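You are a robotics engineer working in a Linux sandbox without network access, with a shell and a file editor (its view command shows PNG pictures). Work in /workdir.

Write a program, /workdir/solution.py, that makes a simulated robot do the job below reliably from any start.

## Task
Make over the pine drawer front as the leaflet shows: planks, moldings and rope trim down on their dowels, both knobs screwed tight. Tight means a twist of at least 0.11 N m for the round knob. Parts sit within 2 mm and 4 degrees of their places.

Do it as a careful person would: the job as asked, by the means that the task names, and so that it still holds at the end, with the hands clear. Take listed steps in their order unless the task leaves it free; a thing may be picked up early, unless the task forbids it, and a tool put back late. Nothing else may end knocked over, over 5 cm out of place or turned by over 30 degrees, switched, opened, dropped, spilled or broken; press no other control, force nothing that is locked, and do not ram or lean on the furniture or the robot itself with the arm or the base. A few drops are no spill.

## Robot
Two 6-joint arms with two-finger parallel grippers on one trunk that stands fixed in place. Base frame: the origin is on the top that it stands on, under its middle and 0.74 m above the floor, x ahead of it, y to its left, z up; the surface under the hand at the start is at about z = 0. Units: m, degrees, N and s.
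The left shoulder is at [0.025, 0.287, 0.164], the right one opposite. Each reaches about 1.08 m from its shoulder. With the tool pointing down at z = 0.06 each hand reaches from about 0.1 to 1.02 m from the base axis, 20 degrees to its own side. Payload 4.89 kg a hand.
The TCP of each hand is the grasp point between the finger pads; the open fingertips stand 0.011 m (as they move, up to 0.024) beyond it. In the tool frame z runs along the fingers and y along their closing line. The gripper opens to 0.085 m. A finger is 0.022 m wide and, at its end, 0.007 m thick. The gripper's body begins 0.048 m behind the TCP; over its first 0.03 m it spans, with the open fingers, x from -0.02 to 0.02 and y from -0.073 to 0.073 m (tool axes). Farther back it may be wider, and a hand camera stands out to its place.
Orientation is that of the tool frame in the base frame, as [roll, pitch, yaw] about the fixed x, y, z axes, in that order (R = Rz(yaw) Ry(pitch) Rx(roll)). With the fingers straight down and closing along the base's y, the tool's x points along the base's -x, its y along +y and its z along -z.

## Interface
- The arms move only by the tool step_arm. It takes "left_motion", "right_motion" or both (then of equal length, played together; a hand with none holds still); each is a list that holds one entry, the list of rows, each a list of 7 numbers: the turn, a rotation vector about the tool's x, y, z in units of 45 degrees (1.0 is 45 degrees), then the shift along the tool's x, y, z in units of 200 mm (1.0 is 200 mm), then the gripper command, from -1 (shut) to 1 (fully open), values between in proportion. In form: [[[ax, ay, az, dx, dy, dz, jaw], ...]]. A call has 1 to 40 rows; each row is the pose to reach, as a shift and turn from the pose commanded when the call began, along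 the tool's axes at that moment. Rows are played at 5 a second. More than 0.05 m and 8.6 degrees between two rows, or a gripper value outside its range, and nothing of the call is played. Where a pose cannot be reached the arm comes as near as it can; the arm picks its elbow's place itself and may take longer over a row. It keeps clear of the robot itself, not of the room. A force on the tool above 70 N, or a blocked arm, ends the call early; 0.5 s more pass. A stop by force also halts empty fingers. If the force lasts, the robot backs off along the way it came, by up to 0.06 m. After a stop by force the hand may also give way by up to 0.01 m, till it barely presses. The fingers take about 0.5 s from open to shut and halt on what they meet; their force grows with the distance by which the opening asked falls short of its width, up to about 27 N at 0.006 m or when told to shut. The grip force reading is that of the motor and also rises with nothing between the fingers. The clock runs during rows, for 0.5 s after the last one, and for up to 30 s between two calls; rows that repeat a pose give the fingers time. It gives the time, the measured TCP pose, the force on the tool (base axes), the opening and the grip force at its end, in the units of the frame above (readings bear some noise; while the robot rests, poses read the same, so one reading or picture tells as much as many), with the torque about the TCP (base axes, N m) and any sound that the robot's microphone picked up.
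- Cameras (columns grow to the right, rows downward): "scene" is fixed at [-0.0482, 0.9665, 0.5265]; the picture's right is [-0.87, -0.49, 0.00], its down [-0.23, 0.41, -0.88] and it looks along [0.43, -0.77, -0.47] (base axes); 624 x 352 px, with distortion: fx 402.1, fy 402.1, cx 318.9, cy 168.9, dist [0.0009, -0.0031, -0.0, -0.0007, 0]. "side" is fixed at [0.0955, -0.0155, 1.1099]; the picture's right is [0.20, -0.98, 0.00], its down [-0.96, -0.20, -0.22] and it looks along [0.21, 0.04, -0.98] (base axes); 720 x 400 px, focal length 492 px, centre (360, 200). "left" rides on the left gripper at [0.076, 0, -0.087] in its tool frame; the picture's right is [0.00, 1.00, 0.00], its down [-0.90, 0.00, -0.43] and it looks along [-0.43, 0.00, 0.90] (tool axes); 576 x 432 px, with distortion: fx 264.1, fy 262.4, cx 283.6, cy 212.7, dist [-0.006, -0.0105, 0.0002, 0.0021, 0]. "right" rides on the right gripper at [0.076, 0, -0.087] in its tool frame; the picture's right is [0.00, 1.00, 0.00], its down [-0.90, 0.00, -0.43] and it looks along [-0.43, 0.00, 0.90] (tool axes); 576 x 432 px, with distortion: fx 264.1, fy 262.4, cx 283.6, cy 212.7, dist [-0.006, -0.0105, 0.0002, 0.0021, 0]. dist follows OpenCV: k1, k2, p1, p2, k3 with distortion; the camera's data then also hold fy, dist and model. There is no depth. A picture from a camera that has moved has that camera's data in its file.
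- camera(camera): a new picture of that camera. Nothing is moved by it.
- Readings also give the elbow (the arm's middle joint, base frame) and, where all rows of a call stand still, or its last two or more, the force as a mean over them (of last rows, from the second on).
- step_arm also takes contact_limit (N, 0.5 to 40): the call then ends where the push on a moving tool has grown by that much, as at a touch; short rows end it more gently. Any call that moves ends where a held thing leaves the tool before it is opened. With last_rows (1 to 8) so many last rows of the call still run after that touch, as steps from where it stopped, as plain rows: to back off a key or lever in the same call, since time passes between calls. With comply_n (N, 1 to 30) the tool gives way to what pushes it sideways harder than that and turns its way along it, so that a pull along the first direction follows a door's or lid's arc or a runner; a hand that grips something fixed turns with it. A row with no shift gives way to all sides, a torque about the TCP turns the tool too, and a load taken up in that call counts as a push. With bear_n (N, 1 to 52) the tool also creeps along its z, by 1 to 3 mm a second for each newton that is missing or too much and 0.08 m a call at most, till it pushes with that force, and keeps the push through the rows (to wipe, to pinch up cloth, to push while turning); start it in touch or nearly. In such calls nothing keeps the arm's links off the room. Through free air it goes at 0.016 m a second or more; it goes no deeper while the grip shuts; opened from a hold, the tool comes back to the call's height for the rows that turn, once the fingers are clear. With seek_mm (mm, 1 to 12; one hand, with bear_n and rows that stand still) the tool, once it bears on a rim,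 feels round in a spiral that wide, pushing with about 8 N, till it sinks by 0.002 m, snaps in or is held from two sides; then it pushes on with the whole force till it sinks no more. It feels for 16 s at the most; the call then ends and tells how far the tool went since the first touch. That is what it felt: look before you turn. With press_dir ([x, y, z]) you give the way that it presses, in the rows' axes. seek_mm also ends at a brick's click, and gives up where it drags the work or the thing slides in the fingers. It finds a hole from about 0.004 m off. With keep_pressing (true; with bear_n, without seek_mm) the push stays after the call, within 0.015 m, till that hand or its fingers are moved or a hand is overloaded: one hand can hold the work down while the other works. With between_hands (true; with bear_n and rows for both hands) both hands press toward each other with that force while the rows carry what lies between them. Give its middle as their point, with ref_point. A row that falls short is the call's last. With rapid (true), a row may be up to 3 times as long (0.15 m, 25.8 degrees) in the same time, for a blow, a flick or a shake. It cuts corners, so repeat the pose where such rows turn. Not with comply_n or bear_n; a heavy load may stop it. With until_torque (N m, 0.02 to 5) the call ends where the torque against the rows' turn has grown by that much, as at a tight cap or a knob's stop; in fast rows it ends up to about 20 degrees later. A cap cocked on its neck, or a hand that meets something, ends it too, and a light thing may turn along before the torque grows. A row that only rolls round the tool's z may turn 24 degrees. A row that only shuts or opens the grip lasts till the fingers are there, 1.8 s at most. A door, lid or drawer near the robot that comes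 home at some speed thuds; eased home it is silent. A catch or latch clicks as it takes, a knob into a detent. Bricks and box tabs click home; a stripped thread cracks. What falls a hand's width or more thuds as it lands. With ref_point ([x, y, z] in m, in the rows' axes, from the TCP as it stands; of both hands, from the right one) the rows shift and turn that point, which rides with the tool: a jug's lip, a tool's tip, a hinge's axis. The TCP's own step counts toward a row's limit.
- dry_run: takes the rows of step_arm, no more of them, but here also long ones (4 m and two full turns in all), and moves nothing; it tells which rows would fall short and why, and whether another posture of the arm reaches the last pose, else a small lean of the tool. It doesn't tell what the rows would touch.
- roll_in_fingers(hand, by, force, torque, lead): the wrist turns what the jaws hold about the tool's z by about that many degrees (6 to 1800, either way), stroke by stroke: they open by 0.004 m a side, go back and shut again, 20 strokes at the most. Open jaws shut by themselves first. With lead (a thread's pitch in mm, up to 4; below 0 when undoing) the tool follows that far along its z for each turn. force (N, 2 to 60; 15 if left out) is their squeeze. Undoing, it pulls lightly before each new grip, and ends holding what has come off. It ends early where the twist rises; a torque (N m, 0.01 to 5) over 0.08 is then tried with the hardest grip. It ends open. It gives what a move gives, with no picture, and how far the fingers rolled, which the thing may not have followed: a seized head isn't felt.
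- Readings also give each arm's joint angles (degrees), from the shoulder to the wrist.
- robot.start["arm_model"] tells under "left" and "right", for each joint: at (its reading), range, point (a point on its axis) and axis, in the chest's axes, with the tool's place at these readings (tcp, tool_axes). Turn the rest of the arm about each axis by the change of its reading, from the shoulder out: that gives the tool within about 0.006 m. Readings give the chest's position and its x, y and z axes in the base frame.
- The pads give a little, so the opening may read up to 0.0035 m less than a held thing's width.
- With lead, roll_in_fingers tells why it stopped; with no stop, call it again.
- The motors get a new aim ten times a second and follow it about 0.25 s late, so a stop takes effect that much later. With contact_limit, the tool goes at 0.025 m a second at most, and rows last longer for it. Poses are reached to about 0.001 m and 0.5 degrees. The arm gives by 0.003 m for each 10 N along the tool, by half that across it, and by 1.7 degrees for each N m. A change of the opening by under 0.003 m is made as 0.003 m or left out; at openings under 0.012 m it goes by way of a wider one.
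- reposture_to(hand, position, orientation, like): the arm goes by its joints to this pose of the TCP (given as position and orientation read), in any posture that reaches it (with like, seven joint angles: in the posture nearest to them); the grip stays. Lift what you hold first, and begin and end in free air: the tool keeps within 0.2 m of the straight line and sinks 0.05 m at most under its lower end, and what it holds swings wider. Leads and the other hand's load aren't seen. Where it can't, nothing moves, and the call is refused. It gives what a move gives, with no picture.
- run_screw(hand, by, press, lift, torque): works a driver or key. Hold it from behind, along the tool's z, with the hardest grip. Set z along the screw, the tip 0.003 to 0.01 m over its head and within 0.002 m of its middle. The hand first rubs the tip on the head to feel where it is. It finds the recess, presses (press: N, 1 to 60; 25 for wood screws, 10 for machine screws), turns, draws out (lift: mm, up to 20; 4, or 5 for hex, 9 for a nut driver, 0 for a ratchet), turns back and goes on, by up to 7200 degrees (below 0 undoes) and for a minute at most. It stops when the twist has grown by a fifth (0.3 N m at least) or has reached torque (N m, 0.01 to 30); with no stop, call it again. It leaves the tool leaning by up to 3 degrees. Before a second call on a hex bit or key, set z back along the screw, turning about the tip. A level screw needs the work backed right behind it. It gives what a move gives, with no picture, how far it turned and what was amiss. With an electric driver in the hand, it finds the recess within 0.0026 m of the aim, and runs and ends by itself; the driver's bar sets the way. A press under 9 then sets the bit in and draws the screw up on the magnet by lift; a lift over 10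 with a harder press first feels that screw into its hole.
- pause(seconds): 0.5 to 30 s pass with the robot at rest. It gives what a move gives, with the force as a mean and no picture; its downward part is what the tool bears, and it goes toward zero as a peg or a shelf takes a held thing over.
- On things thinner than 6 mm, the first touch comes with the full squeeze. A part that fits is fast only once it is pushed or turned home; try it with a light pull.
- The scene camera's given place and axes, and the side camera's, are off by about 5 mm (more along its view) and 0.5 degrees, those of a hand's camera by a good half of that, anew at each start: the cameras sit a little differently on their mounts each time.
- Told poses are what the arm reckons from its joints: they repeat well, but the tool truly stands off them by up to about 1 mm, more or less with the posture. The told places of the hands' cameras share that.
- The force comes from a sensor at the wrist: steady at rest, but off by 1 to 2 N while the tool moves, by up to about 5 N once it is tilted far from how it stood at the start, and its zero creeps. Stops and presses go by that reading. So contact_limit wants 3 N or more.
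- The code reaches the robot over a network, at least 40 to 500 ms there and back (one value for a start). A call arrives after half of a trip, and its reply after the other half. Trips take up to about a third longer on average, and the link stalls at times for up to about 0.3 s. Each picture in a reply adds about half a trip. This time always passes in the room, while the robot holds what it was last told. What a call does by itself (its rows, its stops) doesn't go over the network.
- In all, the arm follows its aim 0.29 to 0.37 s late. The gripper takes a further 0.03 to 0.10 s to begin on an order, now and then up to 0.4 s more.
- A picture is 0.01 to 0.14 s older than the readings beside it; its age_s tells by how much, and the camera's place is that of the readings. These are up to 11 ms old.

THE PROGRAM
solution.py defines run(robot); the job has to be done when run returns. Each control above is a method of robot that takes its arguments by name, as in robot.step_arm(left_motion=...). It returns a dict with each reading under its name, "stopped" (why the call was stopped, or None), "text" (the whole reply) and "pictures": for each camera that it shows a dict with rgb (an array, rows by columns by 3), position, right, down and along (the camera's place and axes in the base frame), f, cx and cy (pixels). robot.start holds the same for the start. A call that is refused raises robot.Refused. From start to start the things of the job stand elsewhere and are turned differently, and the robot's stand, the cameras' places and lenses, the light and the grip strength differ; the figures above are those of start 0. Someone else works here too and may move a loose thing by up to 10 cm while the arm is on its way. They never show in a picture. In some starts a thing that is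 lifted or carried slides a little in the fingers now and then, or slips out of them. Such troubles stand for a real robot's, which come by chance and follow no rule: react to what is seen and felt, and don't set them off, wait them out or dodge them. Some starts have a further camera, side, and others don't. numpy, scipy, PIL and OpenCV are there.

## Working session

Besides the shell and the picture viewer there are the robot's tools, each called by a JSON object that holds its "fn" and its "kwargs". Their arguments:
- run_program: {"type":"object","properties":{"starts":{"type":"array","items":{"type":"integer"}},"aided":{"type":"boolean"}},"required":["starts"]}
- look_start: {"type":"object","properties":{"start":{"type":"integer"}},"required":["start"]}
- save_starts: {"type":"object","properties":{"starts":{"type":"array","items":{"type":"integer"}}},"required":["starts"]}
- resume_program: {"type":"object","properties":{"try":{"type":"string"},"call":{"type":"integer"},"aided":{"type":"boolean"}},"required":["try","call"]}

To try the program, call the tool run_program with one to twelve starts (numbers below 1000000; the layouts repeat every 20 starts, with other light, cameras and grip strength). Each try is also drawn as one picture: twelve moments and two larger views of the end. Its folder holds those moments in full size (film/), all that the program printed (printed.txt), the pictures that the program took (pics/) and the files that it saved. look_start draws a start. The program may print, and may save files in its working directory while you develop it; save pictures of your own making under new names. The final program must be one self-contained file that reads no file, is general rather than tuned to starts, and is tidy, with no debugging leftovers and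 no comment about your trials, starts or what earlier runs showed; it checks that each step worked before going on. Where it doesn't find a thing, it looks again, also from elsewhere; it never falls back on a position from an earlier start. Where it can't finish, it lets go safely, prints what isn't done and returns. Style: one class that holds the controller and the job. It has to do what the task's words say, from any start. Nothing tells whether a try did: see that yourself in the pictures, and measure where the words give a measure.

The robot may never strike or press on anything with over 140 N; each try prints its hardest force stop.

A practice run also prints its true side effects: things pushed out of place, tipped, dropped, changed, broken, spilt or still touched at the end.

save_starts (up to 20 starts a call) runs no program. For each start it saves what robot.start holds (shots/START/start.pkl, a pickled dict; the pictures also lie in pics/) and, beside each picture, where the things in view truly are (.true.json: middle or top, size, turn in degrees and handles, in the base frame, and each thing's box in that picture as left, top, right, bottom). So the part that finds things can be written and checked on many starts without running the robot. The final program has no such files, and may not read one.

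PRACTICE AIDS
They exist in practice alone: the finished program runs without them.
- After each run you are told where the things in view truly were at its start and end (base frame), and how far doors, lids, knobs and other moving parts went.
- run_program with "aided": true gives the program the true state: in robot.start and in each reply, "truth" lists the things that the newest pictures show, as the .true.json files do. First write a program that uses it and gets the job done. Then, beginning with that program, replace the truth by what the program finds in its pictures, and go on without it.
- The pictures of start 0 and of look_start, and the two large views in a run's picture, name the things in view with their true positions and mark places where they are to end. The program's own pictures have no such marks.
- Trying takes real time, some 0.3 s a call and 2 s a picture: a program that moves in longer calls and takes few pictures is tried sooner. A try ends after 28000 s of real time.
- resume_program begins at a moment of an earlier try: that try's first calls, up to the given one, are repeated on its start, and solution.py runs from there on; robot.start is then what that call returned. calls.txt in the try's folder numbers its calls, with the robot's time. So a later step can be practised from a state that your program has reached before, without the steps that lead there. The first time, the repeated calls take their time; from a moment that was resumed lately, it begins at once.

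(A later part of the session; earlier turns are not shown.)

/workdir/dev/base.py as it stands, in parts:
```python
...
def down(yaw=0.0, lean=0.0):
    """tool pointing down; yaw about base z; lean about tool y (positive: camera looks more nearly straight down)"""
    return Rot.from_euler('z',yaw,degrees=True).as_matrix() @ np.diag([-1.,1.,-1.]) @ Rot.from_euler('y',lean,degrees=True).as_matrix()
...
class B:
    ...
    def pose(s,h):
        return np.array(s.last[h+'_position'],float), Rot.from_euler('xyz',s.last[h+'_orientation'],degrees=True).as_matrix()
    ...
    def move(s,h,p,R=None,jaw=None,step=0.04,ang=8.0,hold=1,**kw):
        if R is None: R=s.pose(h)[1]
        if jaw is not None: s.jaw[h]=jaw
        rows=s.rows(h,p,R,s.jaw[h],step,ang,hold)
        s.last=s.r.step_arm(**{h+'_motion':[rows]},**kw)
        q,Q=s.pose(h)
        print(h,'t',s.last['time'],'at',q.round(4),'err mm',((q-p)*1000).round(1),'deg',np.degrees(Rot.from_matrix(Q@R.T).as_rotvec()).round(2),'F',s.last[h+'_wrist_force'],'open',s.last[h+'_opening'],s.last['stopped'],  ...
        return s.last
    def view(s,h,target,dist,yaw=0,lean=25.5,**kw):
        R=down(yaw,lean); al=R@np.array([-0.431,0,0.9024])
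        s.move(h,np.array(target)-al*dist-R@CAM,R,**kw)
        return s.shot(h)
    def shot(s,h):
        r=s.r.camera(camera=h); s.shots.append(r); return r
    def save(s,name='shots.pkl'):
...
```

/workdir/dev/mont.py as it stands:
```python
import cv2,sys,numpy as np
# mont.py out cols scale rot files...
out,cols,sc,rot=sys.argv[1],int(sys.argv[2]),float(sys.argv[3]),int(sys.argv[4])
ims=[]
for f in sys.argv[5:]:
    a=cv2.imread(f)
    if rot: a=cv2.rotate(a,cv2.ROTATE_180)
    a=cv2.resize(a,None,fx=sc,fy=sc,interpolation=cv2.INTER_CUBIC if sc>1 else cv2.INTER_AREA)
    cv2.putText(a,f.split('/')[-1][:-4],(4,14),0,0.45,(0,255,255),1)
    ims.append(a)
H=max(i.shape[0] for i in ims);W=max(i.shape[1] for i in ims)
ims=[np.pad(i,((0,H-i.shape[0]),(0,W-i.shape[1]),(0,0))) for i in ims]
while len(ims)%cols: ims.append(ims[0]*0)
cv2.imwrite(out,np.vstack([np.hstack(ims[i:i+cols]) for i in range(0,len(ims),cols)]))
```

View /workdir/pics/m1.png

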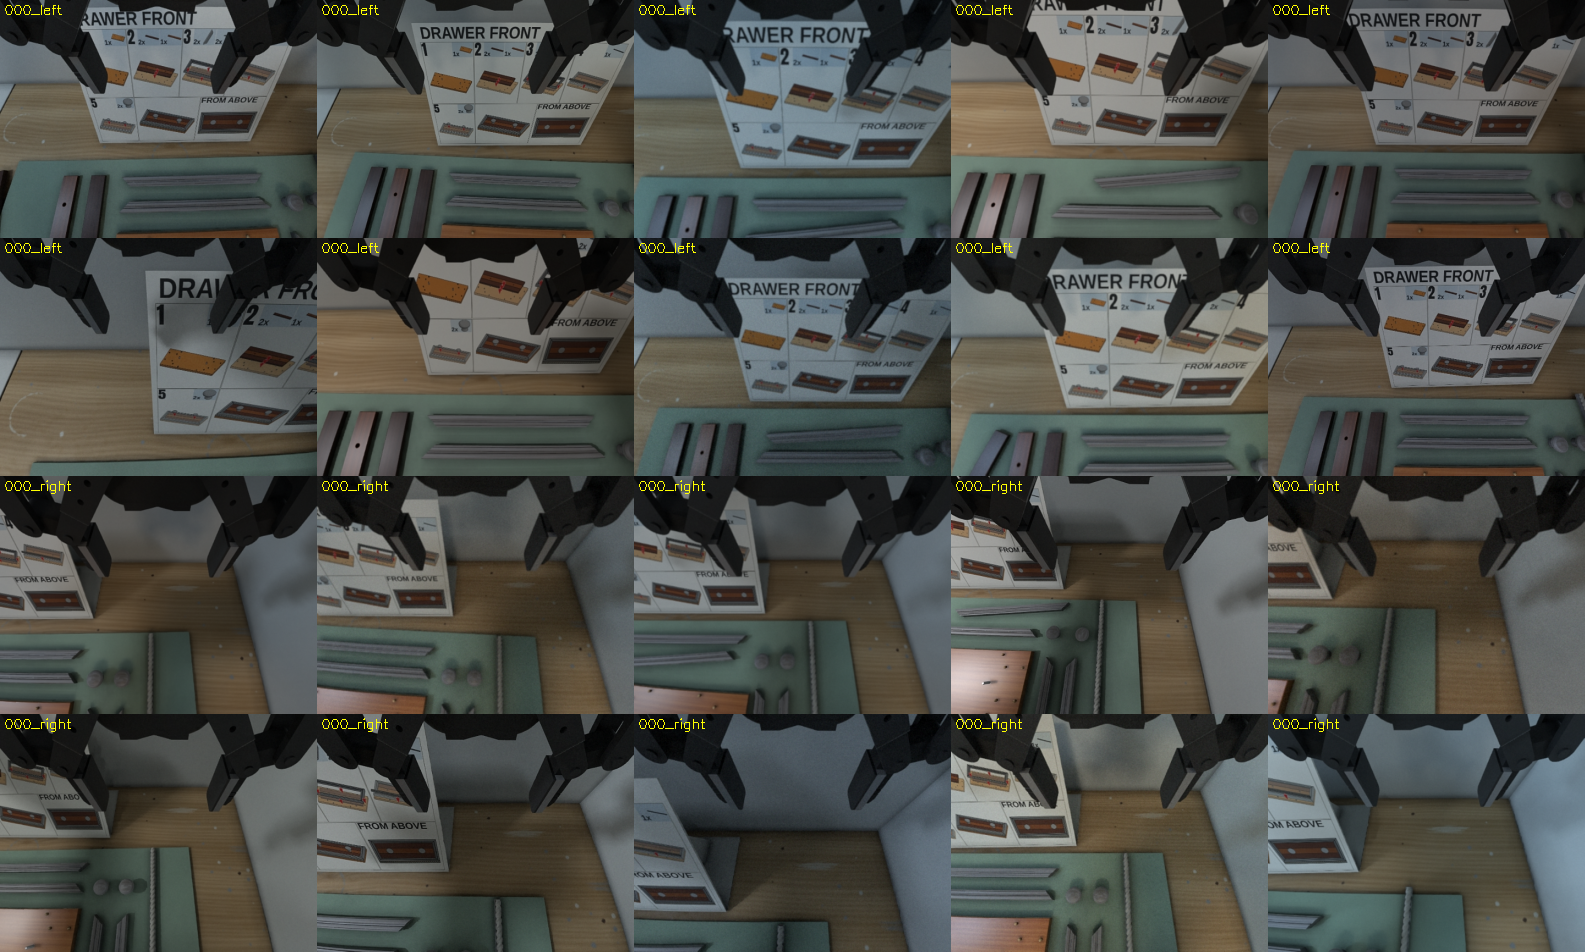

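```bash
cd /workdir; cat > dev/vis.py <<'E'
import numpy as np, cv2, pickle, json
from scipy.spatial.transform import Rotation as Rot
np.set_printoptions(precision=4,suppress=True,linewidth=200)
class Cam:
    def __init__(s,p,d=np.zeros(6)):
        s.rgb=p['rgb']; s.p0=np.array(p['position'],float); s.R0=Rot.from_matrix(np.c_[p['right'],p['down'],p['along']]).as_matrix()
        s.K=np.array([[p['f'],0,p['cx']],[0,p.get('fy',p['f']),p['cy']],[0,0,1.]]); s.dist=np.array(p.get('dist',np.zeros(5)),float); s.set(d)
    def set(s,d):
        s.p=s.p0+s.R0@d[:3]; s.R=s.R0@Rot.from_rotvec(d[3:6]).as_matrix(); return s
    def proj(s,X):
        q=(np.asarray(X,float)-s.p)@s.R; x=q[...,0]/q[...,2]; y=q[...,1]/q[...,2]; r=x*x+y*y
        k1,k2,p1,p2,k3=s.dist; g=1+k1*r+k2*r*r+k3*r**3
        return np.stack([s.K[0,0]*(x*g+2*p1*x*y+p2*(r+2*x*x))+s.K[0,2], s.K[1,1]*(y*g+p1*(r+2*y*y)+2*p2*x*y)+s.K[1,2]],-1)
    def ray(s,uv):
        n=cv2.undistortPoints(np.asarray(uv,float).reshape(-1,1,2),s.K,s.dist)[:,0]
        return np.c_[n,np.ones(len(n))]@s.R.T
    def hit(s,uv,z):
        r=s.ray(uv); return s.p+r*((z-s.p[2])/r[:,2])[:,None]
    def warp(s,X):
        uv=s.proj(X).astype(np.float32); return cv2.remap(s.rgb,uv[...,0],uv[...,1],cv2.INTER_CUBIC)
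def load(f):
    p=json.load(open(f[:-4]+'.json')); p['rgb']=cv2.imread(f)[...,::-1].copy(); return p
def save(f,rgb): cv2.imwrite(f,np.ascontiguousarray(rgb[...,::-1]))
E
cat > dev/t2.py <<'E'
from vis import *
P='runs/002_start0/pics/'
c=Cam(load(P+'020_left.png'))
pts=np.array([(255,245),(169,290),(233,288),(171,394),(236,393),(259,436),(320,465),(501,460),(561,429),(582,386),(648,383),(580,280),(646,280),(272,342),(540,335)])/1.4
uv=np.c_[575-pts[:,0],431-pts[:,1]]
X=c.hit(uv,0.034); print(X)
a=np.radians(-89);R=np.array([[np.cos(a),-np.sin(a)],[np.sin(a),np.cos(a)]])
print((X[:,:2]-[0.298,0.073])@R*1000)
# zoom crops
def crop(f,x,y,w=40,k=8):
    a=cv2.rotate(cv2.imread(P+f),cv2.ROTATE_180); x=int(x/1.4);y=int(y/1.4)
    a=np.pad(a,((w,w),(w,w),(0,0)))[y+w//2:y+w//2+w,x+w//2:x+w//2+w]
    return cv2.resize(np.clip(a*1.6,0,255).astype(np.uint8),None,fx=k,fy=k,interpolation=cv2.INTER_NEAREST)
L=[crop('022_left.png',1216-806,335),crop('022_left.png',1150-806,413),crop('022_left.png',1536-806,508),crop('022_left.png',1040-806,530),crop('025_left.png',45,942-605),crop('025_left.png',35,1078-605),crop('027_left.png',1177-806,1158-605),crop('032_left.png',485,543),crop('032_left.png',280,512),crop('034_left.png',1520-806,363),crop('034_left.png',1545-806,203),crop('034_left.png',1420-806,395),crop('045_right.png',830-806,550),crop('043_right.png',122,582),crop('043_right.png',195,468)]
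cv2.imwrite('pics/m1.png',np.vstack([np.hstack(L[i:i+5]) for i in (0,5,10)]))
E
python3 dev/t2.py
```

```text
[[ 0.3689  0.1741  0.034 ]
 [ 0.339   0.2313  0.034 ]
 [ 0.3402  0.1887  0.034 ]
 [ 0.2694  0.2304  0.034 ]
 [ 0.2701  0.187   0.034 ]
 [ 0.2412  0.1719  0.034 ]
 [ 0.2217  0.1315  0.034 ]
 [ 0.2243  0.0111  0.034 ]
 [ 0.2449 -0.0291  0.034 ]
 [ 0.2737 -0.0432  0.034 ]
 [ 0.2754 -0.088   0.034 ]
 [ 0.3449 -0.042   0.034 ]
 [ 0.3448 -0.0867  0.034 ]
 [ 0.3041  0.163   0.034 ]
 [ 0.3081 -0.0151  0.034 ]]
[[ -99.8065   72.6039]
 [-157.5795   43.7619]
 [-114.9781   44.2109]
 [-157.828   -25.835 ]
 [-114.5076  -25.9494]
 [ -99.8946  -55.0392]
 [ -59.8422  -75.3065]
 [  60.6327  -74.7299]
 [ 101.1914  -54.8904]
 [ 115.7926  -26.3119]
 [ 160.5784  -25.4319]
 [ 115.8059   44.8744]
 [ 160.4817   44.0041]
 [ -89.8984    7.6473]
 [  88.2194    8.5636]]
```

View /workdir/pics/m1.png

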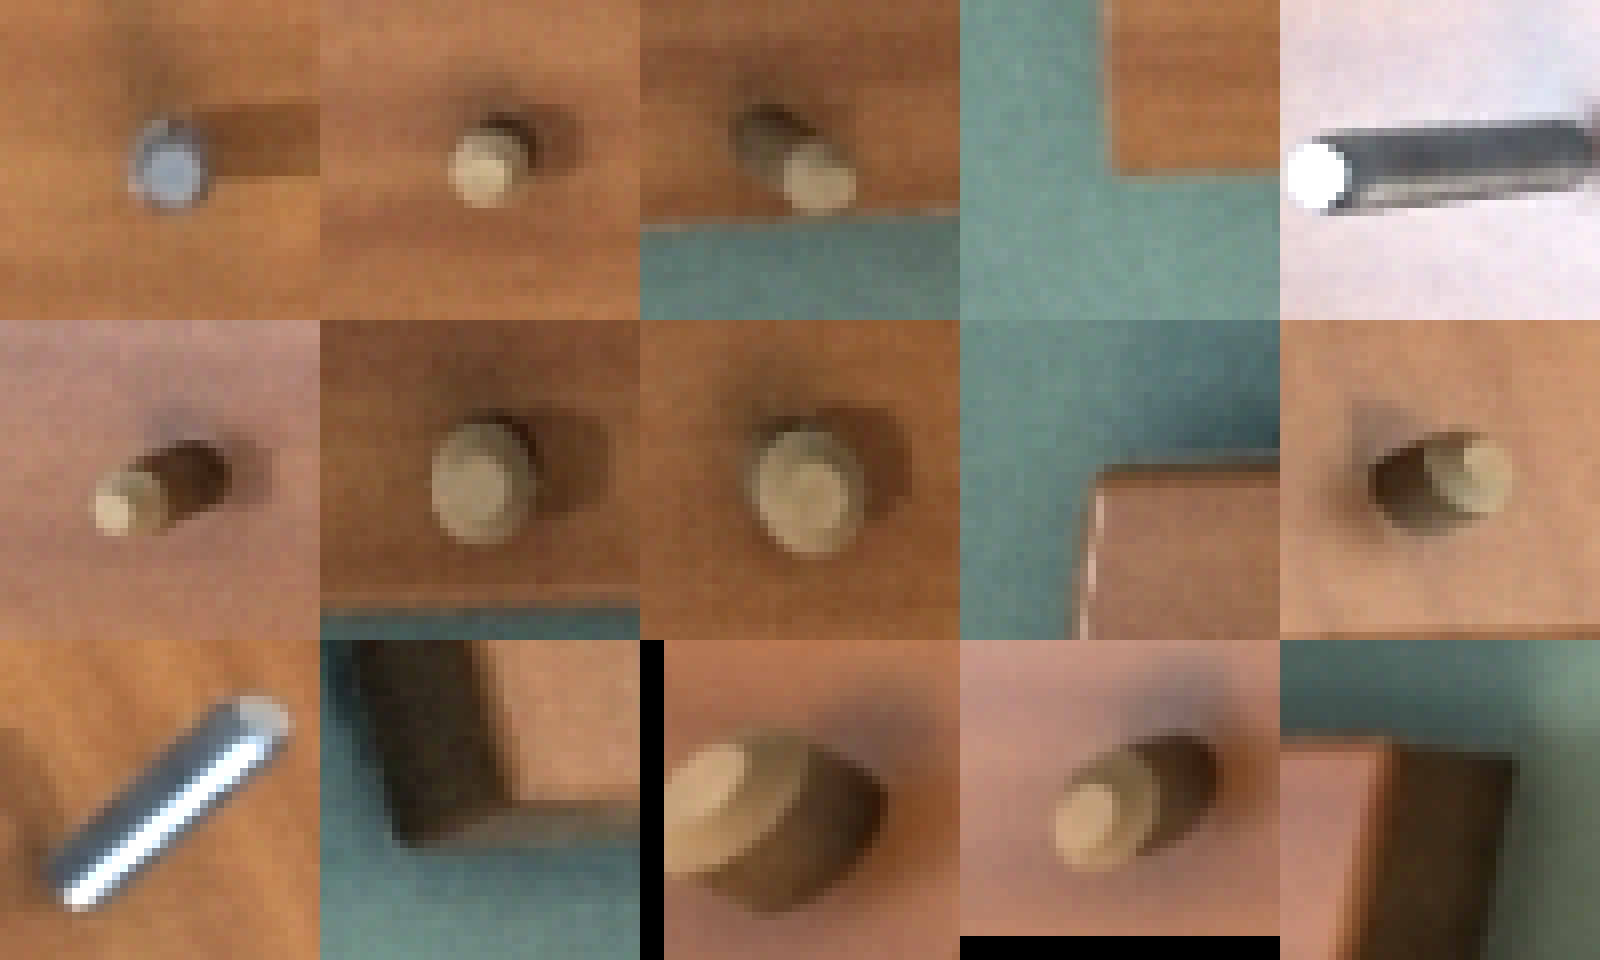

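```bash
cd /workdir; python3 - <<'E'
s=open('dev/base.py').read()
s=s.replace("r=s.r.camera(camera=h); s.shots.append(r); return r","r=s.r.camera(camera=h); s.shots.append(dict(hand=h,pic=r['pictures'][h],read={k:v for k,v in s.last.items() if k not in('pictures','text')},truth=r.get('truth'))); return r")
s=s.replace("q.round(4),","q.round(4).tolist(),").replace(", list(s.last.get('pictures',{})))",",s.last[h+'_grasp_force'])")
s+='''
def J(w): return float(np.clip(w/0.085*2-1,-1,1))
'''
open('dev/base.py','w').write(s)
E
cat > dev/ex2.py <<'E'
def run(robot):
    b=B(robot)
    T=robot.start['truth']
    g=lambda n:[t for t in T if t['name']==n]
    pc=np.array(g('pine drawer front')[0]['centre'])
    b.move('right',[0.35,-0.35,0.3],down(0))
    b.move('left',[0.35,0.15,0.3],down(0))
    for h,park in(('left',[0.35,0.4,0.3]),('right',[0.35,-0.35,0.3])):
        b.view(h,pc+[0.02,0,0],0.25,0,25.5)
        for dy in(-0.11,0.11):
            for yaw,lean in((0,25.5),(0,0),(90,0),(-90,0),(90,25.5),(-90,25.5)):
                b.view(h,pc+[0.0,dy,0],0.17,yaw,lean,hold=2)
        b.move(h,[pc[0],pc[1],0.15],down(0))
        for w in(0.0,0.022,0.036,0.085):
            b.move(h,[pc[0],pc[1],0.06],down(0),J(w),hold=4)
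            r=b.move(h,[pc[0],pc[1],0.03],down(0),J(w),step=0.002,contact_limit=4)
            print(r['text'])
            b.shot(h)
            b.move(h,[pc[0],pc[1],0.06],down(0))
        b.move(h,[pc[0],pc[1],0.2],down(0))
        b.move(h,park,down(0))
    for t,w in((g('short molding')[0],0.022),(g('rope trim')[0],0.014),(g('round knob')[0],0.036)):
        c=np.array(t['centre']); yaw=(t['yaw']+90)%180-90 if 'knob' not in t['name'] else 90
        b.move('right',[c[0],c[1],0.1],down(yaw),J(w+0.014))
        z=0.009+0.024+0.003 if 'knob' not in t['name'] else 0.048
        b.move('right',[c[0],c[1],z],down(yaw),hold=2)
        b.shot('right')
        b.move('right',[c[0],c[1],z],down(yaw),-1,hold=4)
        b.shot('right')
        b.move('right',[c[0],c[1],0.25],down(yaw))
        b.shot('right')
        P=np.array([0.38,-0.12,0.25])
        b.move('right',P,Rot.from_euler('x',70,degrees=True).as_matrix()@down(0))
        ctr=P+b.pose('right')[1][:,2]*0.025
        b.move('left',[0.38,0.2,0.25],down(-90,-30))
        if 'knob' in t['name']:
            b.view('left',ctr,0.17,-90,-70)
        else:
            for dx in((0,) if w>0.02 else (0,0.06)): b.view('left',ctr+[dx,0,0],0.17,-90,-70)
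        b.move('left',[0.38,0.25,0.25],down(-90,-64.5))
        b.move('right',P,down(90))
        L=t['size'][0]/2
        b.view('left',P+[0,L,-0.02],0.16,-90,-64.5)
        b.view('left',P+[0,L,-0.015],0.145,-90,-64.5)
        b.move('left',[0.38,0.3,0.25],down(-90,-30))
        b.move('right',[c[0],c[1],0.2],down(yaw))
        b.move('right',[c[0],c[1],z+0.01],down(yaw))
        b.move('right',[c[0],c[1],z],down(yaw))
        b.move('right',[c[0],c[1],z],down(yaw),J(w+0.014),hold=2)
        b.move('right',[c[0],c[1],0.1],down(yaw))
    b.save()
E
cat dev/base.py dev/ex2.py > solution.py
```

```text
(no output)
```

{"fn": "run_program", "kwargs": {"starts": [6], "aided": true}}

```text
start 6: the program ran to its end; ended at 271 s after 163 calls; force stops 0; side effects: none; picture: runs/003_start6/film.png
truly, at the start (base frame, m): pine drawer front middle [0.292, 0.07, 0.028], turned -90.0 degrees; long molding middle [0.423, 0.069, 0.018], turned -90.0 degrees; long molding middle [0.476, 0.068, 0.018], turned 90.0 degrees; short molding middle [0.285, -0.15, 0.018], turned 180.0 degrees; short molding middle [0.285, -0.205, 0.018], turned 0.0 degrees; drilled plank middle [0.348, 0.365, 0.015], turned 0.0 degrees; dark plank middle [0.347, 0.298, 0.015], turned 0.0 degrees; dark plank middle [0.348, 0.432, 0.015], turned 0.0 degrees; rope trim middle [0.354, -0.276, 0.017], turned 0.0 degrees; round knob middle [0.42, -0.151, 0.026], turned -90.0 degrees; round knob middle [0.42, -0.213, 0.026], turned -90.0 degrees; drawer front leaflet middle [0.679, 0.047, 0.133], turned -89.0 degrees; drawer front work board middle [0.357, 0.069, 0.005], turned -90.0 degrees
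truly, at the end (base frame, m): pine drawer front middle [0.292, 0.07, 0.028], turned -90.0 degrees; long molding middle [0.423, 0.069, 0.018], turned -90.0 degrees; long molding middle [0.476, 0.068, 0.018], turned 90.0 degrees; short molding middle [0.286, -0.15, 0.018], turned 180.0 degrees; short molding middle [0.285, -0.205, 0.018], turned 0.0 degrees; drilled plank middle [0.348, 0.365, 0.015], turned 0.0 degrees; dark plank middle [0.347, 0.298, 0.015], turned 0.0 degrees; dark plank middle [0.348, 0.432, 0.015], turned 0.0 degrees; rope trim middle [0.358, -0.276, 0.017], turned 0.0 degrees; round knob middle [0.42, -0.151, 0.026], turned -90.0 degrees; round knob middle [0.42, -0.213, 0.026], turned -90.0 degrees; drawer front work board middle [0.357, 0.069, 0.005], turned -90.0 degrees; drawer front leaflet middle [0.679, 0.047, 0.133], turned -89.0 degrees
[-0.2 -0.1  0.1] F [-2.0, 0.4, 5.5] open 0.0136 None 26.7
right t 233.1 at [0.3537, -0.2762, 0.0354] err mm [-0.3 -0.2 -0.6] deg [-0.1  0.5 -0.4] F [0.0, 0.4, -0.2] open 0.0276 None 0.1
right t 234.4 at [0.3539, -0.2761, 0.0995] err mm [-0.1 -0.1 -0.5] deg [ 0.3 -0.1  0.1] F [-0.2, -0.1, -1.0] open 0.0276 None 0.1
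right t 237.8 at [0.4195, -0.1509, 0.1004] err mm [-0.5  0.1  0.4] deg [ 0.1 -0.2  0.2] F [-0.4, -0.6, -0.4] open 0.0497 None 0.1
right t 239.3 at [0.4197, -0.1509, 0.0475] err mm [-0.3  0.1 -0.5] deg [0.1 0.  0.1] F [0.0, -0.3, -0.3] open 0.0497 None 0.0
right t 241.1 at [0.4201, -0.1507, 0.0483] err mm [0.1 0.3 0.3] deg [-0.3  0.1 -0.2] F [-0.3, -0.3, -0.7] open 0.0361 None 26.8
right t 243.4 at [0.4199, -0.152, 0.2503] err mm [-0.1 -1.   0.3] deg [ 0.   0.2 -0.2] F [0.0, -0.7, -1.4] open 0.0361 None 26.3
right t 247.2 at [0.3803, -0.1206, 0.2495] err mm [ 0.3 -0.6 -0.5] deg [ 0.  -0.2  0.2] F [-1.5, -1.0, -1.1] open 0.0361 None 26.9
left t 248.8 at [0.38, 0.2004, 0.2499] err mm [ 0.   0.4 -0.1] deg [-0.   0.   0.3] F [-0.2, 0.8, 0.6] open 0.0851 None 0.0
left t 250.9 at [0.3802, -0.0353, 0.2668] err mm [ 0.3 -0.3  0.1] deg [-0.   -0.34 -0.06] F [0.2, 0.4, 1.4] open 0.0851 None 0.0
left t 253.6 at [0.3799, 0.2498, 0.2496] err mm [-0.1 -0.2 -0.4] deg [-0.2   0.13  0.13] F [0.2, 0.3, 1.6] open 0.0851 None 0.1
right t 257.3 at [0.3805, -0.1194, 0.2506] err mm [0.5 0.6 0.6] deg [ 0.3 -0.1 -0.2] F [-0.1, -0.3, -0.8] open 0.0361 None 26.4
left t 259.8 at [0.3798, -0.0526, 0.2608] err mm [-0.2  0.6 -0.3] deg [ 0.1   0.09 -0.08] F [-0.2, 0.6, 1.0] open 0.0851 None 0.1
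left t 261.1 at [0.3796, -0.0688, 0.2663] err mm [-0.4 -0.6  0.2] deg [-0.    0.13 -0.17] F [0.0, 0.8, 1.5] open 0.0851 None 0.0
left t 264.1 at [0.3795, 0.3003, 0.2498] err mm [-0.5  0.3 -0.2] deg [ 0.1  -0.17  0.2 ] F [-0.3, -0.4, 0.2] open 0.0851 None 0.1
right t 265.4 at [0.4193, -0.1511, 0.1995] err mm [-0.7 -0.1 -0.5] deg [-0.2  0.1  0.3] F [-0.4, 0.4, -0.8] open 0.0361 None 26.9
right t 267.1 at [0.4198, -0.1516, 0.0586] err mm [-0.2 -0.6  0.6] deg [ 0.1 -0.2 -0.2] F [0.1, -0.5, -0.7] open 0.0361 None 26.5
right t 268.3 at [0.42, -0.1506, 0.0477] err mm [ 0.   0.4 -0.3] deg [ 0.  -0.1  0.3] F [0.1, 0.1, -0.2] open 0.0361 None 27.2
right t 269.6 at [0.42, -0.1506, 0.0477] err mm [ 0.   0.4 -0.3] deg [-0.  -0.1 -0.2] F [0.1, -0.1, 0.0] open 0.0504 None 0.0
right t 270.9 at [0.4207, -0.1518, 0.1001] err mm [ 0.7 -0.8  0.1] deg [ 0.1  0.4 -0.2] F [0.6, -0.8, -1.0] open 0.0504 None 0.0
```

```bash
cd /workdir; grep -n -A3 -B1 "err mm.*\(contact\|touch\)" runs/003_start6/printed.txt | grep "err mm" | head -20; grep -m1 -A24 "^stopped\|^time" runs/003_start6/printed.txt; grep "^right t 1[4-9]\|^right t 2[0-3]" runs/003_start6/printed.txt | cut -c1-170 | head -40; ls runs/003_start6/pics/*.png | tail -22 | xargs -n1 basename | tr '\n' ' '
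```

```text
time: 59.9
left_position: [0.2917, 0.0699, 0.0507]
left_orientation: [179.9, 0.1, -179.7]
left_wrist_force: [-0.4, 0.2, 0.8]
left_torque: [-0.05, -0.08, 0.02]
left_opening: 0.0
left_grasp_force: 16.7
left_joint angles: [38.0, 5.3, 0.0, 133.4, 138.7, 90.1, 38.3]
left_elbow: [0.0869, 0.3899, 0.5869]
right_position: [0.3499, -0.3496, 0.2999]
right_orientation: [180.0, 0.1, 180.0]
right_wrist_force: [0.2, 0.5, -0.4]
right_torque: [-0.07, 0.02, -0.03]
right_opening: 0.0851
right_grasp_force: 0.1
right_joint angles: [-13.1, -32.0, 0.0, 119.4, 87.5, 90.0, -13.1]
right_elbow: [-0.1581, -0.362, 0.5239]
left joints allow a turn about the tool's z of: [210.0, -130.0]
chest position: [-0.0, 0.0001, 0.1639]
chest axes: [[1.0, 0.0, 0.0], [0.0, 1.0, 0.0], [0.0, 0.0, 1.0]]
stopped in row 7 (left hand): the force on the tool changed by as much as was asked; the commanded pose now lies on the row's line, as far along as the tool got
left t 61.1 at [0.2917, 0.0702, 0.06] err mm [-0.3  0.2  0. ] deg [ 0.2  0.4 -0.2] F [-0.7, -0.2, -0.7] open 0.0 None 21.5
left t 63.1 at [0.2927, 0.0705, 0.0601] err mm [0.7 0.5 0.1] deg [-0.4  0.  -0.2] F [-0.4, 0.3, 0.1] open 0.0221 None 0.1
left t 65.1 at [0.2925, 0.0701, 0.0508] err mm [ 0.5  0.1 20.8] deg [-0.4  0.  -0.2] F [-0.2, 0.3, 0.8] open 0.0221 stopped in row 7 (left hand): the force on the tool changed by as much as was asked; the commanded pose now lies on the row's line, as far along as the tool got 0.0
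time: 65.1
right t 140.7 at [0.2917, 0.0693, 0.06] err mm [-0.3 -0.7  0. ] deg [-0.2  0.2 -0.3] F [-0.9, 0.4, -0.6] open 0.0221 None 0.0
right t 142.6 at [0.2918, 0.07, 0.0513] err mm [-0.2  0.  21.3] deg [-0.2  0.2  0.2] F [-0.5, -0.7, 0.2] open 0.0221 stopped in row 7 (right hand): the force on the tool 
right t 143.9 at [0.2927, 0.0697, 0.0596] err mm [ 0.7 -0.3 -0.4] deg [ 0.3  0.1 -0.3] F [-0.1, 0.0, -0.9] open 0.0221 None 0.1
right t 145.6 at [0.2918, 0.0702, 0.0606] err mm [-0.2  0.2  0.6] deg [-0.3 -0.3  0.3] F [-0.1, -0.5, -0.7] open 0.0361 None 0.0
right t 147.8 at [0.2915, 0.0701, 0.0502] err mm [-0.5  0.1 20.2] deg [-0.3 -0.2  0.3] F [0.2, -0.2, 0.7] open 0.0361 stopped in row 8 (right hand): the force on the tool
right t 149.0 at [0.2924, 0.0696, 0.06] err mm [ 0.4 -0.4  0. ] deg [ 0.3  0.1 -0.3] F [-0.2, 1.0, -1.4] open 0.0361 None 0.0
right t 150.8 at [0.2918, 0.0702, 0.0601] err mm [-0.2  0.2  0.1] deg [-0.   0.2  0.2] F [0.3, 0.2, -0.7] open 0.0851 None 0.1
right t 154.2 at [0.2923, 0.0704, 0.0382] err mm [0.3 0.4 8.2] deg [-0.   0.2  0.2] F [-0.2, 0.1, 0.7] open 0.0851 stopped in row 14 (right hand): the force on the tool c
right t 155.4 at [0.2918, 0.0699, 0.0597] err mm [-0.2 -0.1 -0.3] deg [-0.1 -0.3 -0.3] F [0.1, -0.1, -0.9] open 0.0851 None 0.1
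right t 157.2 at [0.2914, 0.0693, 0.1998] err mm [-0.6 -0.7 -0.2] deg [0.2 0.  0.2] F [-0.1, 0.1, -0.6] open 0.0851 None 0.1
right t 160.3 at [0.3489, -0.3495, 0.3011] err mm [-1.1  0.5  1.1] deg [-0.1  0.1 -0.3] F [-0.1, 0.2, -0.6] open 0.0851 None 0.0
right t 162.8 at [0.285, -0.1507, 0.0997] err mm [ 0.  -0.7 -0.3] deg [-0.2 -0.2  0.1] F [0.1, 0.0, -0.3] open 0.0363 None 0.0
right t 164.4 at [0.2849, -0.1491, 0.0361] err mm [-0.1  0.9  0.1] deg [-0.   0.3  0.1] F [-0.3, -0.2, 0.2] open 0.0363 None 0.1
right t 166.2 at [0.2855, -0.1503, 0.0367] err mm [ 0.5 -0.3  0.7] deg [ 0.3 -0.2  0.2] F [-0.2, -0.9, 1.1] open 0.0216 None 27.1
right t 168.5 at [0.2848, -0.15, 0.2495] err mm [-0.2  0.  -0.5] deg [ 0.   0.2 -0.4] F [0.0, 0.7, -1.2] open 0.0216 None 26.9
right t 171.5 at [0.3797, -0.119, 0.2498] err mm [-0.3  1.  -0.2] deg [-0.1 -0.   0.3] F [-1.2, -0.1, -1.4] open 0.0216 None 26.6
right t 183.3 at [0.3803, -0.1198, 0.2506] err mm [0.3 0.2 0.6] deg [-0.  -0.1 -0.3] F [-0.2, -0.1, -0.8] open 0.0216 None 26.6
right t 192.9 at [0.2846, -0.1508, 0.1996] err mm [-0.4 -0.8 -0.4] deg [ 0.  -0.1  0.2] F [0.6, -0.4, -0.2] open 0.0216 None 26.3
right t 194.6 at [0.2848, -0.1499, 0.0461] err mm [-0.2  0.1  0.1] deg [ 0.  -0.  -0.1] F [-0.5, 0.3, -0.8] open 0.0216 None 26.9
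right t 195.7 at [0.2852, -0.1499, 0.0361] err mm [0.2 0.1 0.1] deg [ 0.  -0.  -0.2] F [0.0, 0.2, -0.1] open 0.0216 None 26.7
right t 197.1 at [0.2852, -0.1499, 0.0361] err mm [0.2 0.1 0.1] deg [-0.1 -0.   0.3] F [-0.1, 0.2, -0.1] open 0.0357 None 0.1
right t 198.6 at [0.285, -0.1499, 0.0998] err mm [ 0.   0.1 -0.2] deg [-0.  -0.1 -0.1] F [-0.2, 0.1, -0.9] open 0.0357 None 0.1
right t 200.3 at [0.3542, -0.2767, 0.0991] err mm [ 0.2 -0.7 -0.9] deg [ 0.   0.2 -0.1] F [0.0, 0.3, -0.2] open 0.0276 None 0.0
right t 201.8 at [0.354, -0.2753, 0.0366] err mm [0.  0.7 0.6] deg [ 0.   0.2 -0.1] F [0.4, -0.8, -0.2] open 0.0281 None 0.3
right t 203.7 at [0.3539, -0.2761, 0.0368] err mm [-0.1 -0.1  0.8] deg [-0.2 -0.2  0.3] F [-1.5, 0.0, 3.6] open 0.0136 None 26.8
right t 206.0 at [0.3535, -0.2768, 0.249] err mm [-0.5 -0.8 -1. ] deg [ 0.2 -0.  -0.1] F [0.0, 0.3, -1.7] open 0.0136 None 25.8
right t 208.8 at [0.3807, -0.1204, 0.2503] err mm [ 0.7 -0.4  0.3] deg [0.1 0.  0.2] F [-1.6, -1.2, -1.4] open 0.0136 None 26.8
right t 220.3 at [0.3802, -0.1201, 0.2503] err mm [ 0.2 -0.1  0.3] deg [-0.2 -0.2 -0.1] F [-0.6, 0.0, -1.2] open 0.0136 None 27.2
right t 228.9 at [0.3535, -0.2761, 0.1997] err mm [-0.5 -0.1 -0.3] deg [-0.1  0.1  0. ] F [-0.1, 0.8, -0.9] open 0.0136 None 26.6
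right t 230.7 at [0.3539, -0.2756, 0.0459] err mm [-0.1  0.4 -0.1] deg [ 0.3 -0.1  0.1] F [-0.2, 0.1, -1.0] open 0.0136 None 27.0
right t 231.8 at [0.3542, -0.2754, 0.0367] err mm [0.2 0.6 0.7] deg [-0.2 -0.1  0.1] F [-2.0, 0.4, 5.5] open 0.0136 None 26.7
right t 233.1 at [0.3537, -0.2762, 0.0354] err mm [-0.3 -0.2 -0.6] deg [-0.1  0.5 -0.4] F [0.0, 0.4, -0.2] open 0.0276 None 0.1
right t 234.4 at [0.3539, -0.2761, 0.0995] err mm [-0.1 -0.1 -0.5] deg [ 0.3 -0.1  0.1] F [-0.2, -0.1, -1.0] open 0.0276 None 0.1
right t 237.8 at [0.4195, -0.1509, 0.1004] err mm [-0.5  0.1  0.4] deg [ 0.1 -0.2  0.2] F [-0.4, -0.6, -0.4] open 0.0497 None 0.1
right t 239.3 at [0.4197, -0.1509, 0.0475] err mm [-0.3  0.1 -0.5] deg [0.1 0.  0.1] F [0.0, -0.3, -0.3] open 0.0497 None 0.0
102_right.png 107_right.png 112_right.png 119_right.png 121_right.png 123_right.png 128_left.png 133_left.png 135_left.png 145_right.png 147_right.png 150_right.png 154_left.png 156_left.png 161_left.png 163_left.png 173_right.png 175_right.png 177_right.png 182_left.png 186_left.png 189_left.png 
```

```bash
cd /workdir; grep "stopped in" runs/003_start6/printed.txt | grep "err mm" | cut -c1-135; P=runs/003_start6/pics; python3 dev/mont.py pics/m1.png 3 1.0 1 $P/{128_left,133_left,135_left,154_left,156_left,163_left,182_left,186_left,189_left}.png;  python3 dev/mont.py pics/m2.png 3 0.9 1 $P/{119,121,123,145,147,150,173,175,177}_right.png
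```

```text
left t 59.9 at [0.2917, 0.0699, 0.0507] err mm [-0.3 -0.1 20.7] deg [ 0.1 -0.1  0.3] F [-0.4, 0.2, 0.8] open 0.0 stopped in row 7 (left
left t 65.1 at [0.2925, 0.0701, 0.0508] err mm [ 0.5  0.1 20.8] deg [-0.4  0.  -0.2] F [-0.2, 0.3, 0.8] open 0.0221 stopped in row 7 (l
left t 70.1 at [0.2926, 0.0698, 0.0497] err mm [ 0.6 -0.2 19.7] deg [-0.   0.  -0.2] F [-0.3, 0.2, 1.0] open 0.0361 stopped in row 7 (l
left t 76.5 at [0.292, 0.0699, 0.0376] err mm [ 0.  -0.1  7.6] deg [-0.  -0.   0.2] F [-0.5, -0.1, 0.8] open 0.0851 stopped in row 14 (
right t 137.7 at [0.2924, 0.0694, 0.051] err mm [ 0.4 -0.6 21. ] deg [-0.2  0.2  0.4] F [0.0, 0.3, 0.5] open 0.0 stopped in row 7 (righ
right t 142.6 at [0.2918, 0.07, 0.0513] err mm [-0.2  0.  21.3] deg [-0.2  0.2  0.2] F [-0.5, -0.7, 0.2] open 0.0221 stopped in row 7 (
right t 147.8 at [0.2915, 0.0701, 0.0502] err mm [-0.5  0.1 20.2] deg [-0.3 -0.2  0.3] F [0.2, -0.2, 0.7] open 0.0361 stopped in row 8 
right t 154.2 at [0.2923, 0.0704, 0.0382] err mm [0.3 0.4 8.2] deg [-0.   0.2  0.2] F [-0.2, 0.1, 0.7] open 0.0851 stopped in row 14 (r
```

View /workdir/pics/m1.png

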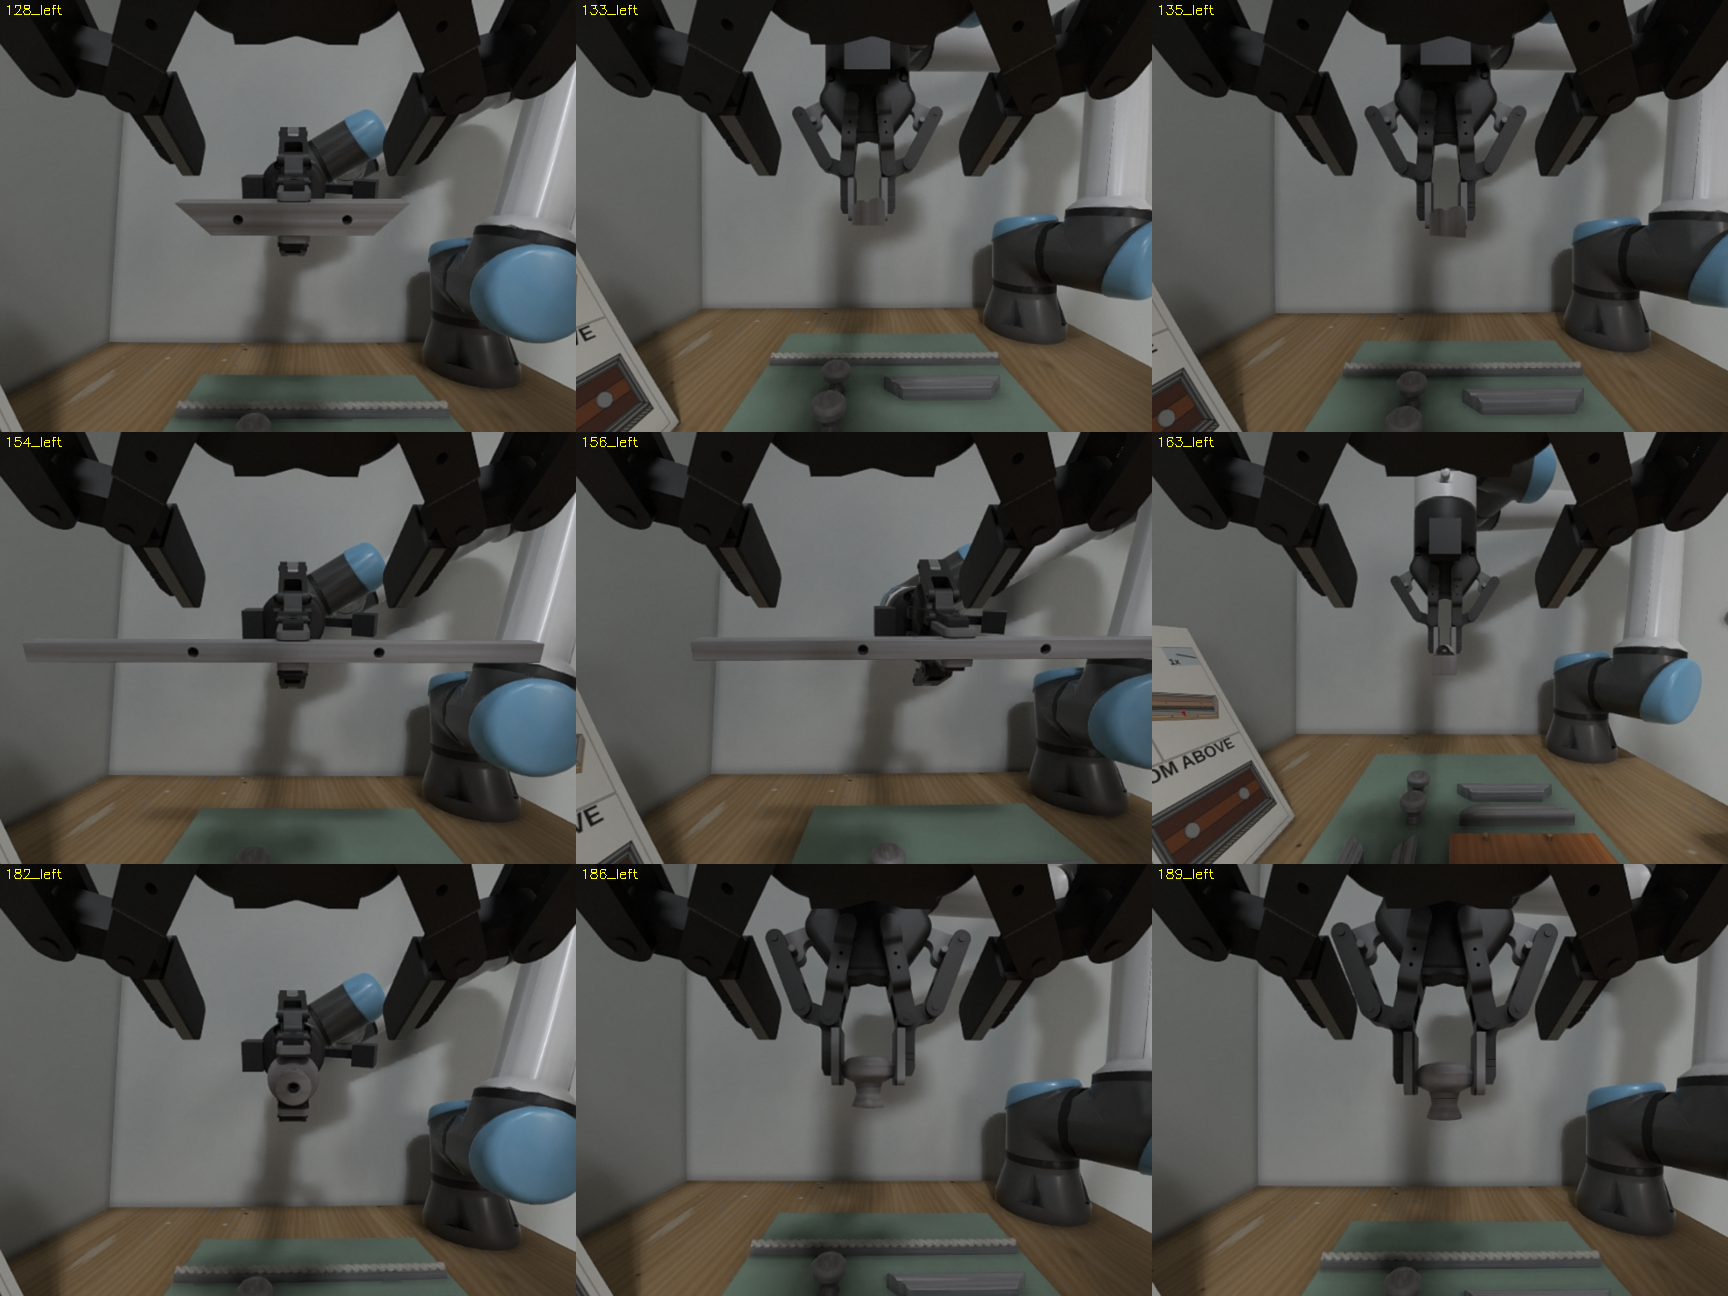

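View /workdir/pics/m2.png

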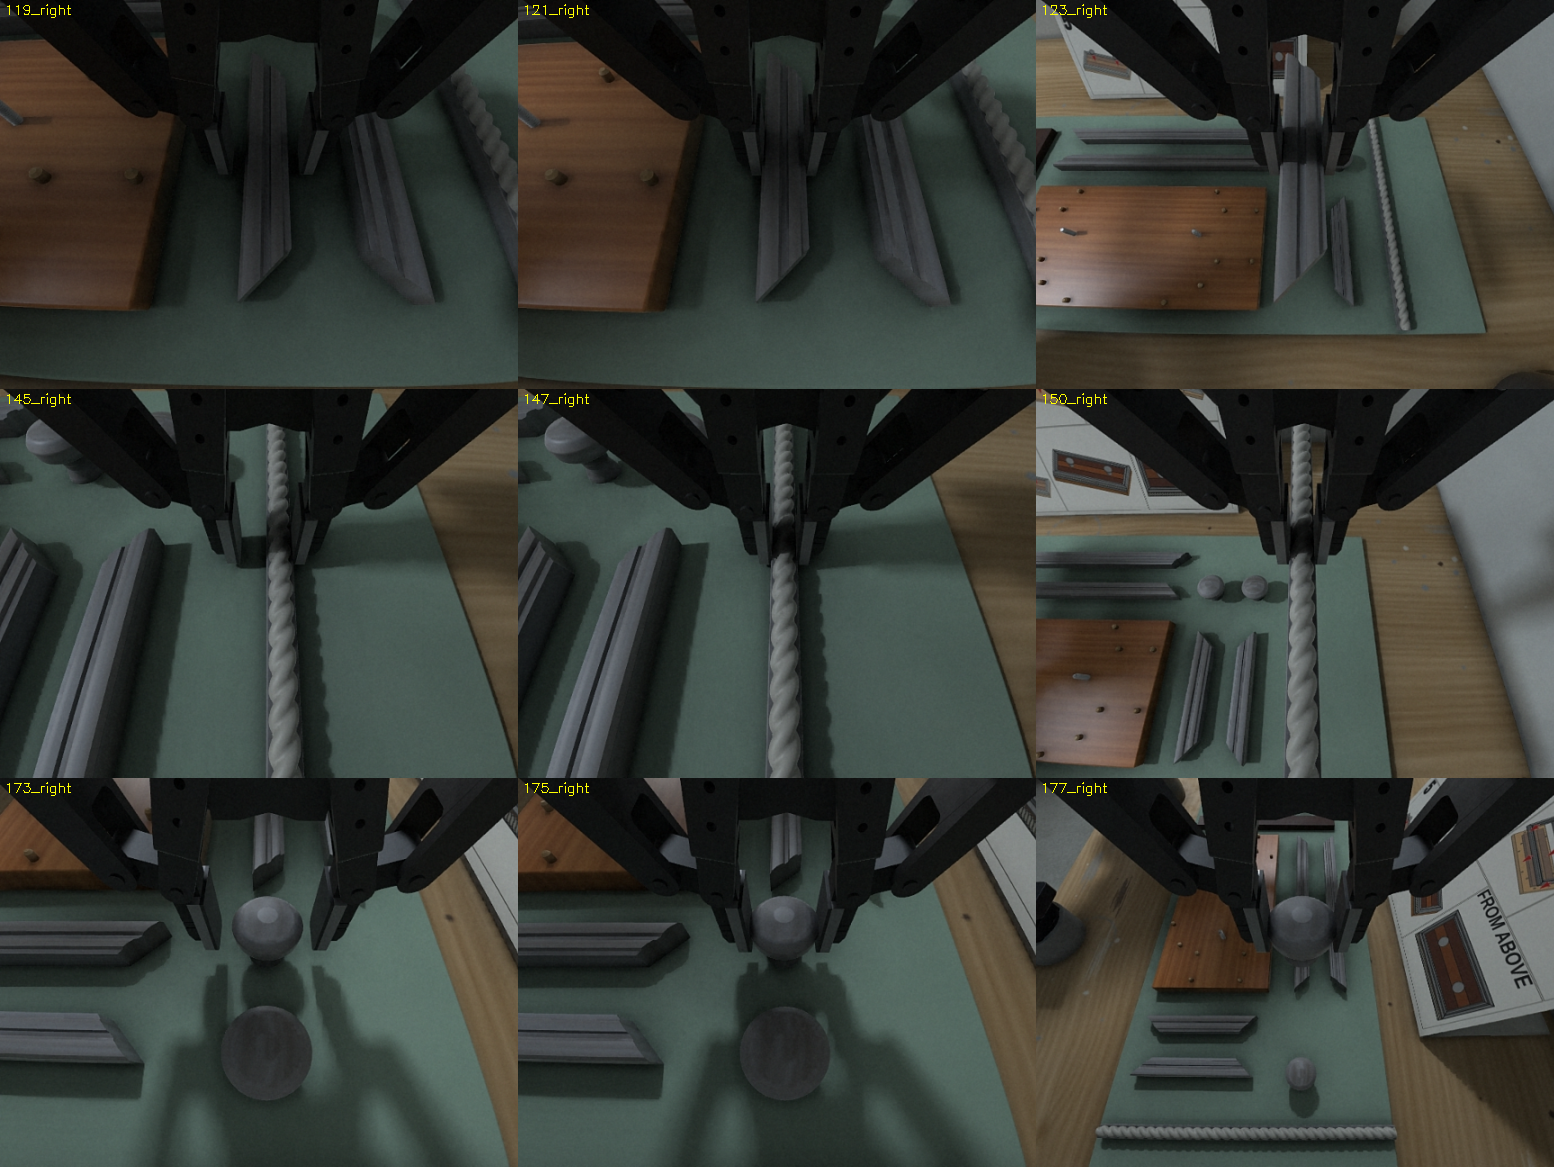

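```bash
cd /workdir; cat > dev/t3.py <<'E'
from vis import *
P='runs/003_start6/pics/'
def crop(f,x,y,w=80,k=5,g=2.0):
    a=cv2.rotate(cv2.imread(P+f),cv2.ROTATE_180)
    a=a[y-w//2:y+w//2,x-w//2:x+w//2]
    return cv2.resize(np.clip(a*g,0,255).astype(np.uint8),None,fx=k,fy=k,interpolation=cv2.INTER_CUBIC)
L=[crop('135_left.png',1448-1152,215),crop('163_left.png',1445-1152,660-432),crop('189_left.png',1445-1152,1090-864),crop('182_left.png',293,1087-864),crop('128_left.png',215,218),crop('154_left.png',200,652-432),crop('154_left.png',50,652-432),crop('133_left.png',869-576,205)]
cv2.imwrite('pics/m1.png',np.vstack([np.hstack(L[i:i+4]) for i in (0,4)]))
S=pickle.load(open('runs/003_start6/shots.pkl','rb'))
for i,s in enumerate(S):
    h=s['hand'];st=s['read']
    p=np.array(st[h+'_position']);R=Rot.from_euler('xyz',st[h+'_orientation'],degrees=True).as_matrix()
    c=s['pic']; C=np.c_[c['right'],c['down'],c['along']]
    M=R.T@C
    if i<34 and i%2==0: print(i,h,R.T@(c['position']-p),M[:,2],M[:,0])
E
python3 dev/t3.py
```

```text
0 left [ 0.0759  0.0011 -0.0872] [-0.4316  0.001   0.9021] [-0.0001  1.     -0.0013]
2 left [ 0.0759  0.001  -0.0867] [-0.4303  0.      0.9027] [-0.0004  1.     -0.0002]
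4 left [ 0.0777  0.0006 -0.0867] [-0.4297  0.001   0.903 ] [-0.0003  1.     -0.0011]
6 left [ 0.0778  0.0007 -0.0862] [-0.4291  0.0011  0.9033] [ 0.0003  1.     -0.0011]
8 left [ 0.0756  0.0012 -0.087 ] [-0.4312 -0.      0.9023] [-0.0012  1.     -0.0005]
10 left [ 0.0774  0.0007 -0.0869] [-0.4302  0.0002  0.9027] [ 0.0002  1.     -0.0001]
12 left [ 0.0757 -0.0008 -0.0871] [-0.4308 -0.0008  0.9025] [-0.0007  1.      0.0005]
14 left [ 0.0756  0.0009 -0.0871] [-0.4302  0.001   0.9027] [ 0.0002  1.     -0.001 ]
16 left [ 0.0757  0.001  -0.0869] [-0.4308  0.0009  0.9025] [-0.0002  1.     -0.001 ]
18 right [ 0.0762  0.0009 -0.0869] [-0.4315  0.0004  0.9021] [-0.0005  1.     -0.0007]
20 right [ 0.0755 -0.0001 -0.0872] [-0.4304 -0.0003  0.9027] [-0.0003  1.      0.0002]
22 right [ 0.0761 -0.0005 -0.0872] [-0.432  -0.0001  0.9019] [0.0001 1.     0.0002]
24 right [ 0.0772 -0.0004 -0.0867] [-0.4295 -0.0004  0.9031] [-0.0006  1.      0.0001]
26 right [ 0.0761 -0.0002 -0.087 ] [-0.432  -0.0011  0.9019] [0.0004 1.     0.0012]
28 right [ 0.0758  0.0007 -0.0872] [-0.4312 -0.0002  0.9023] [-0.0008  0.9999 -0.    ]
30 right [ 0.0762  0.0008 -0.087 ] [-0.4306  0.0011  0.9025] [-0.0009  1.     -0.0016]
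32 right [ 0.0757  0.0007 -0.0871] [-0.4314  0.0004  0.9022] [-0.0012  1.     -0.001 ]
```

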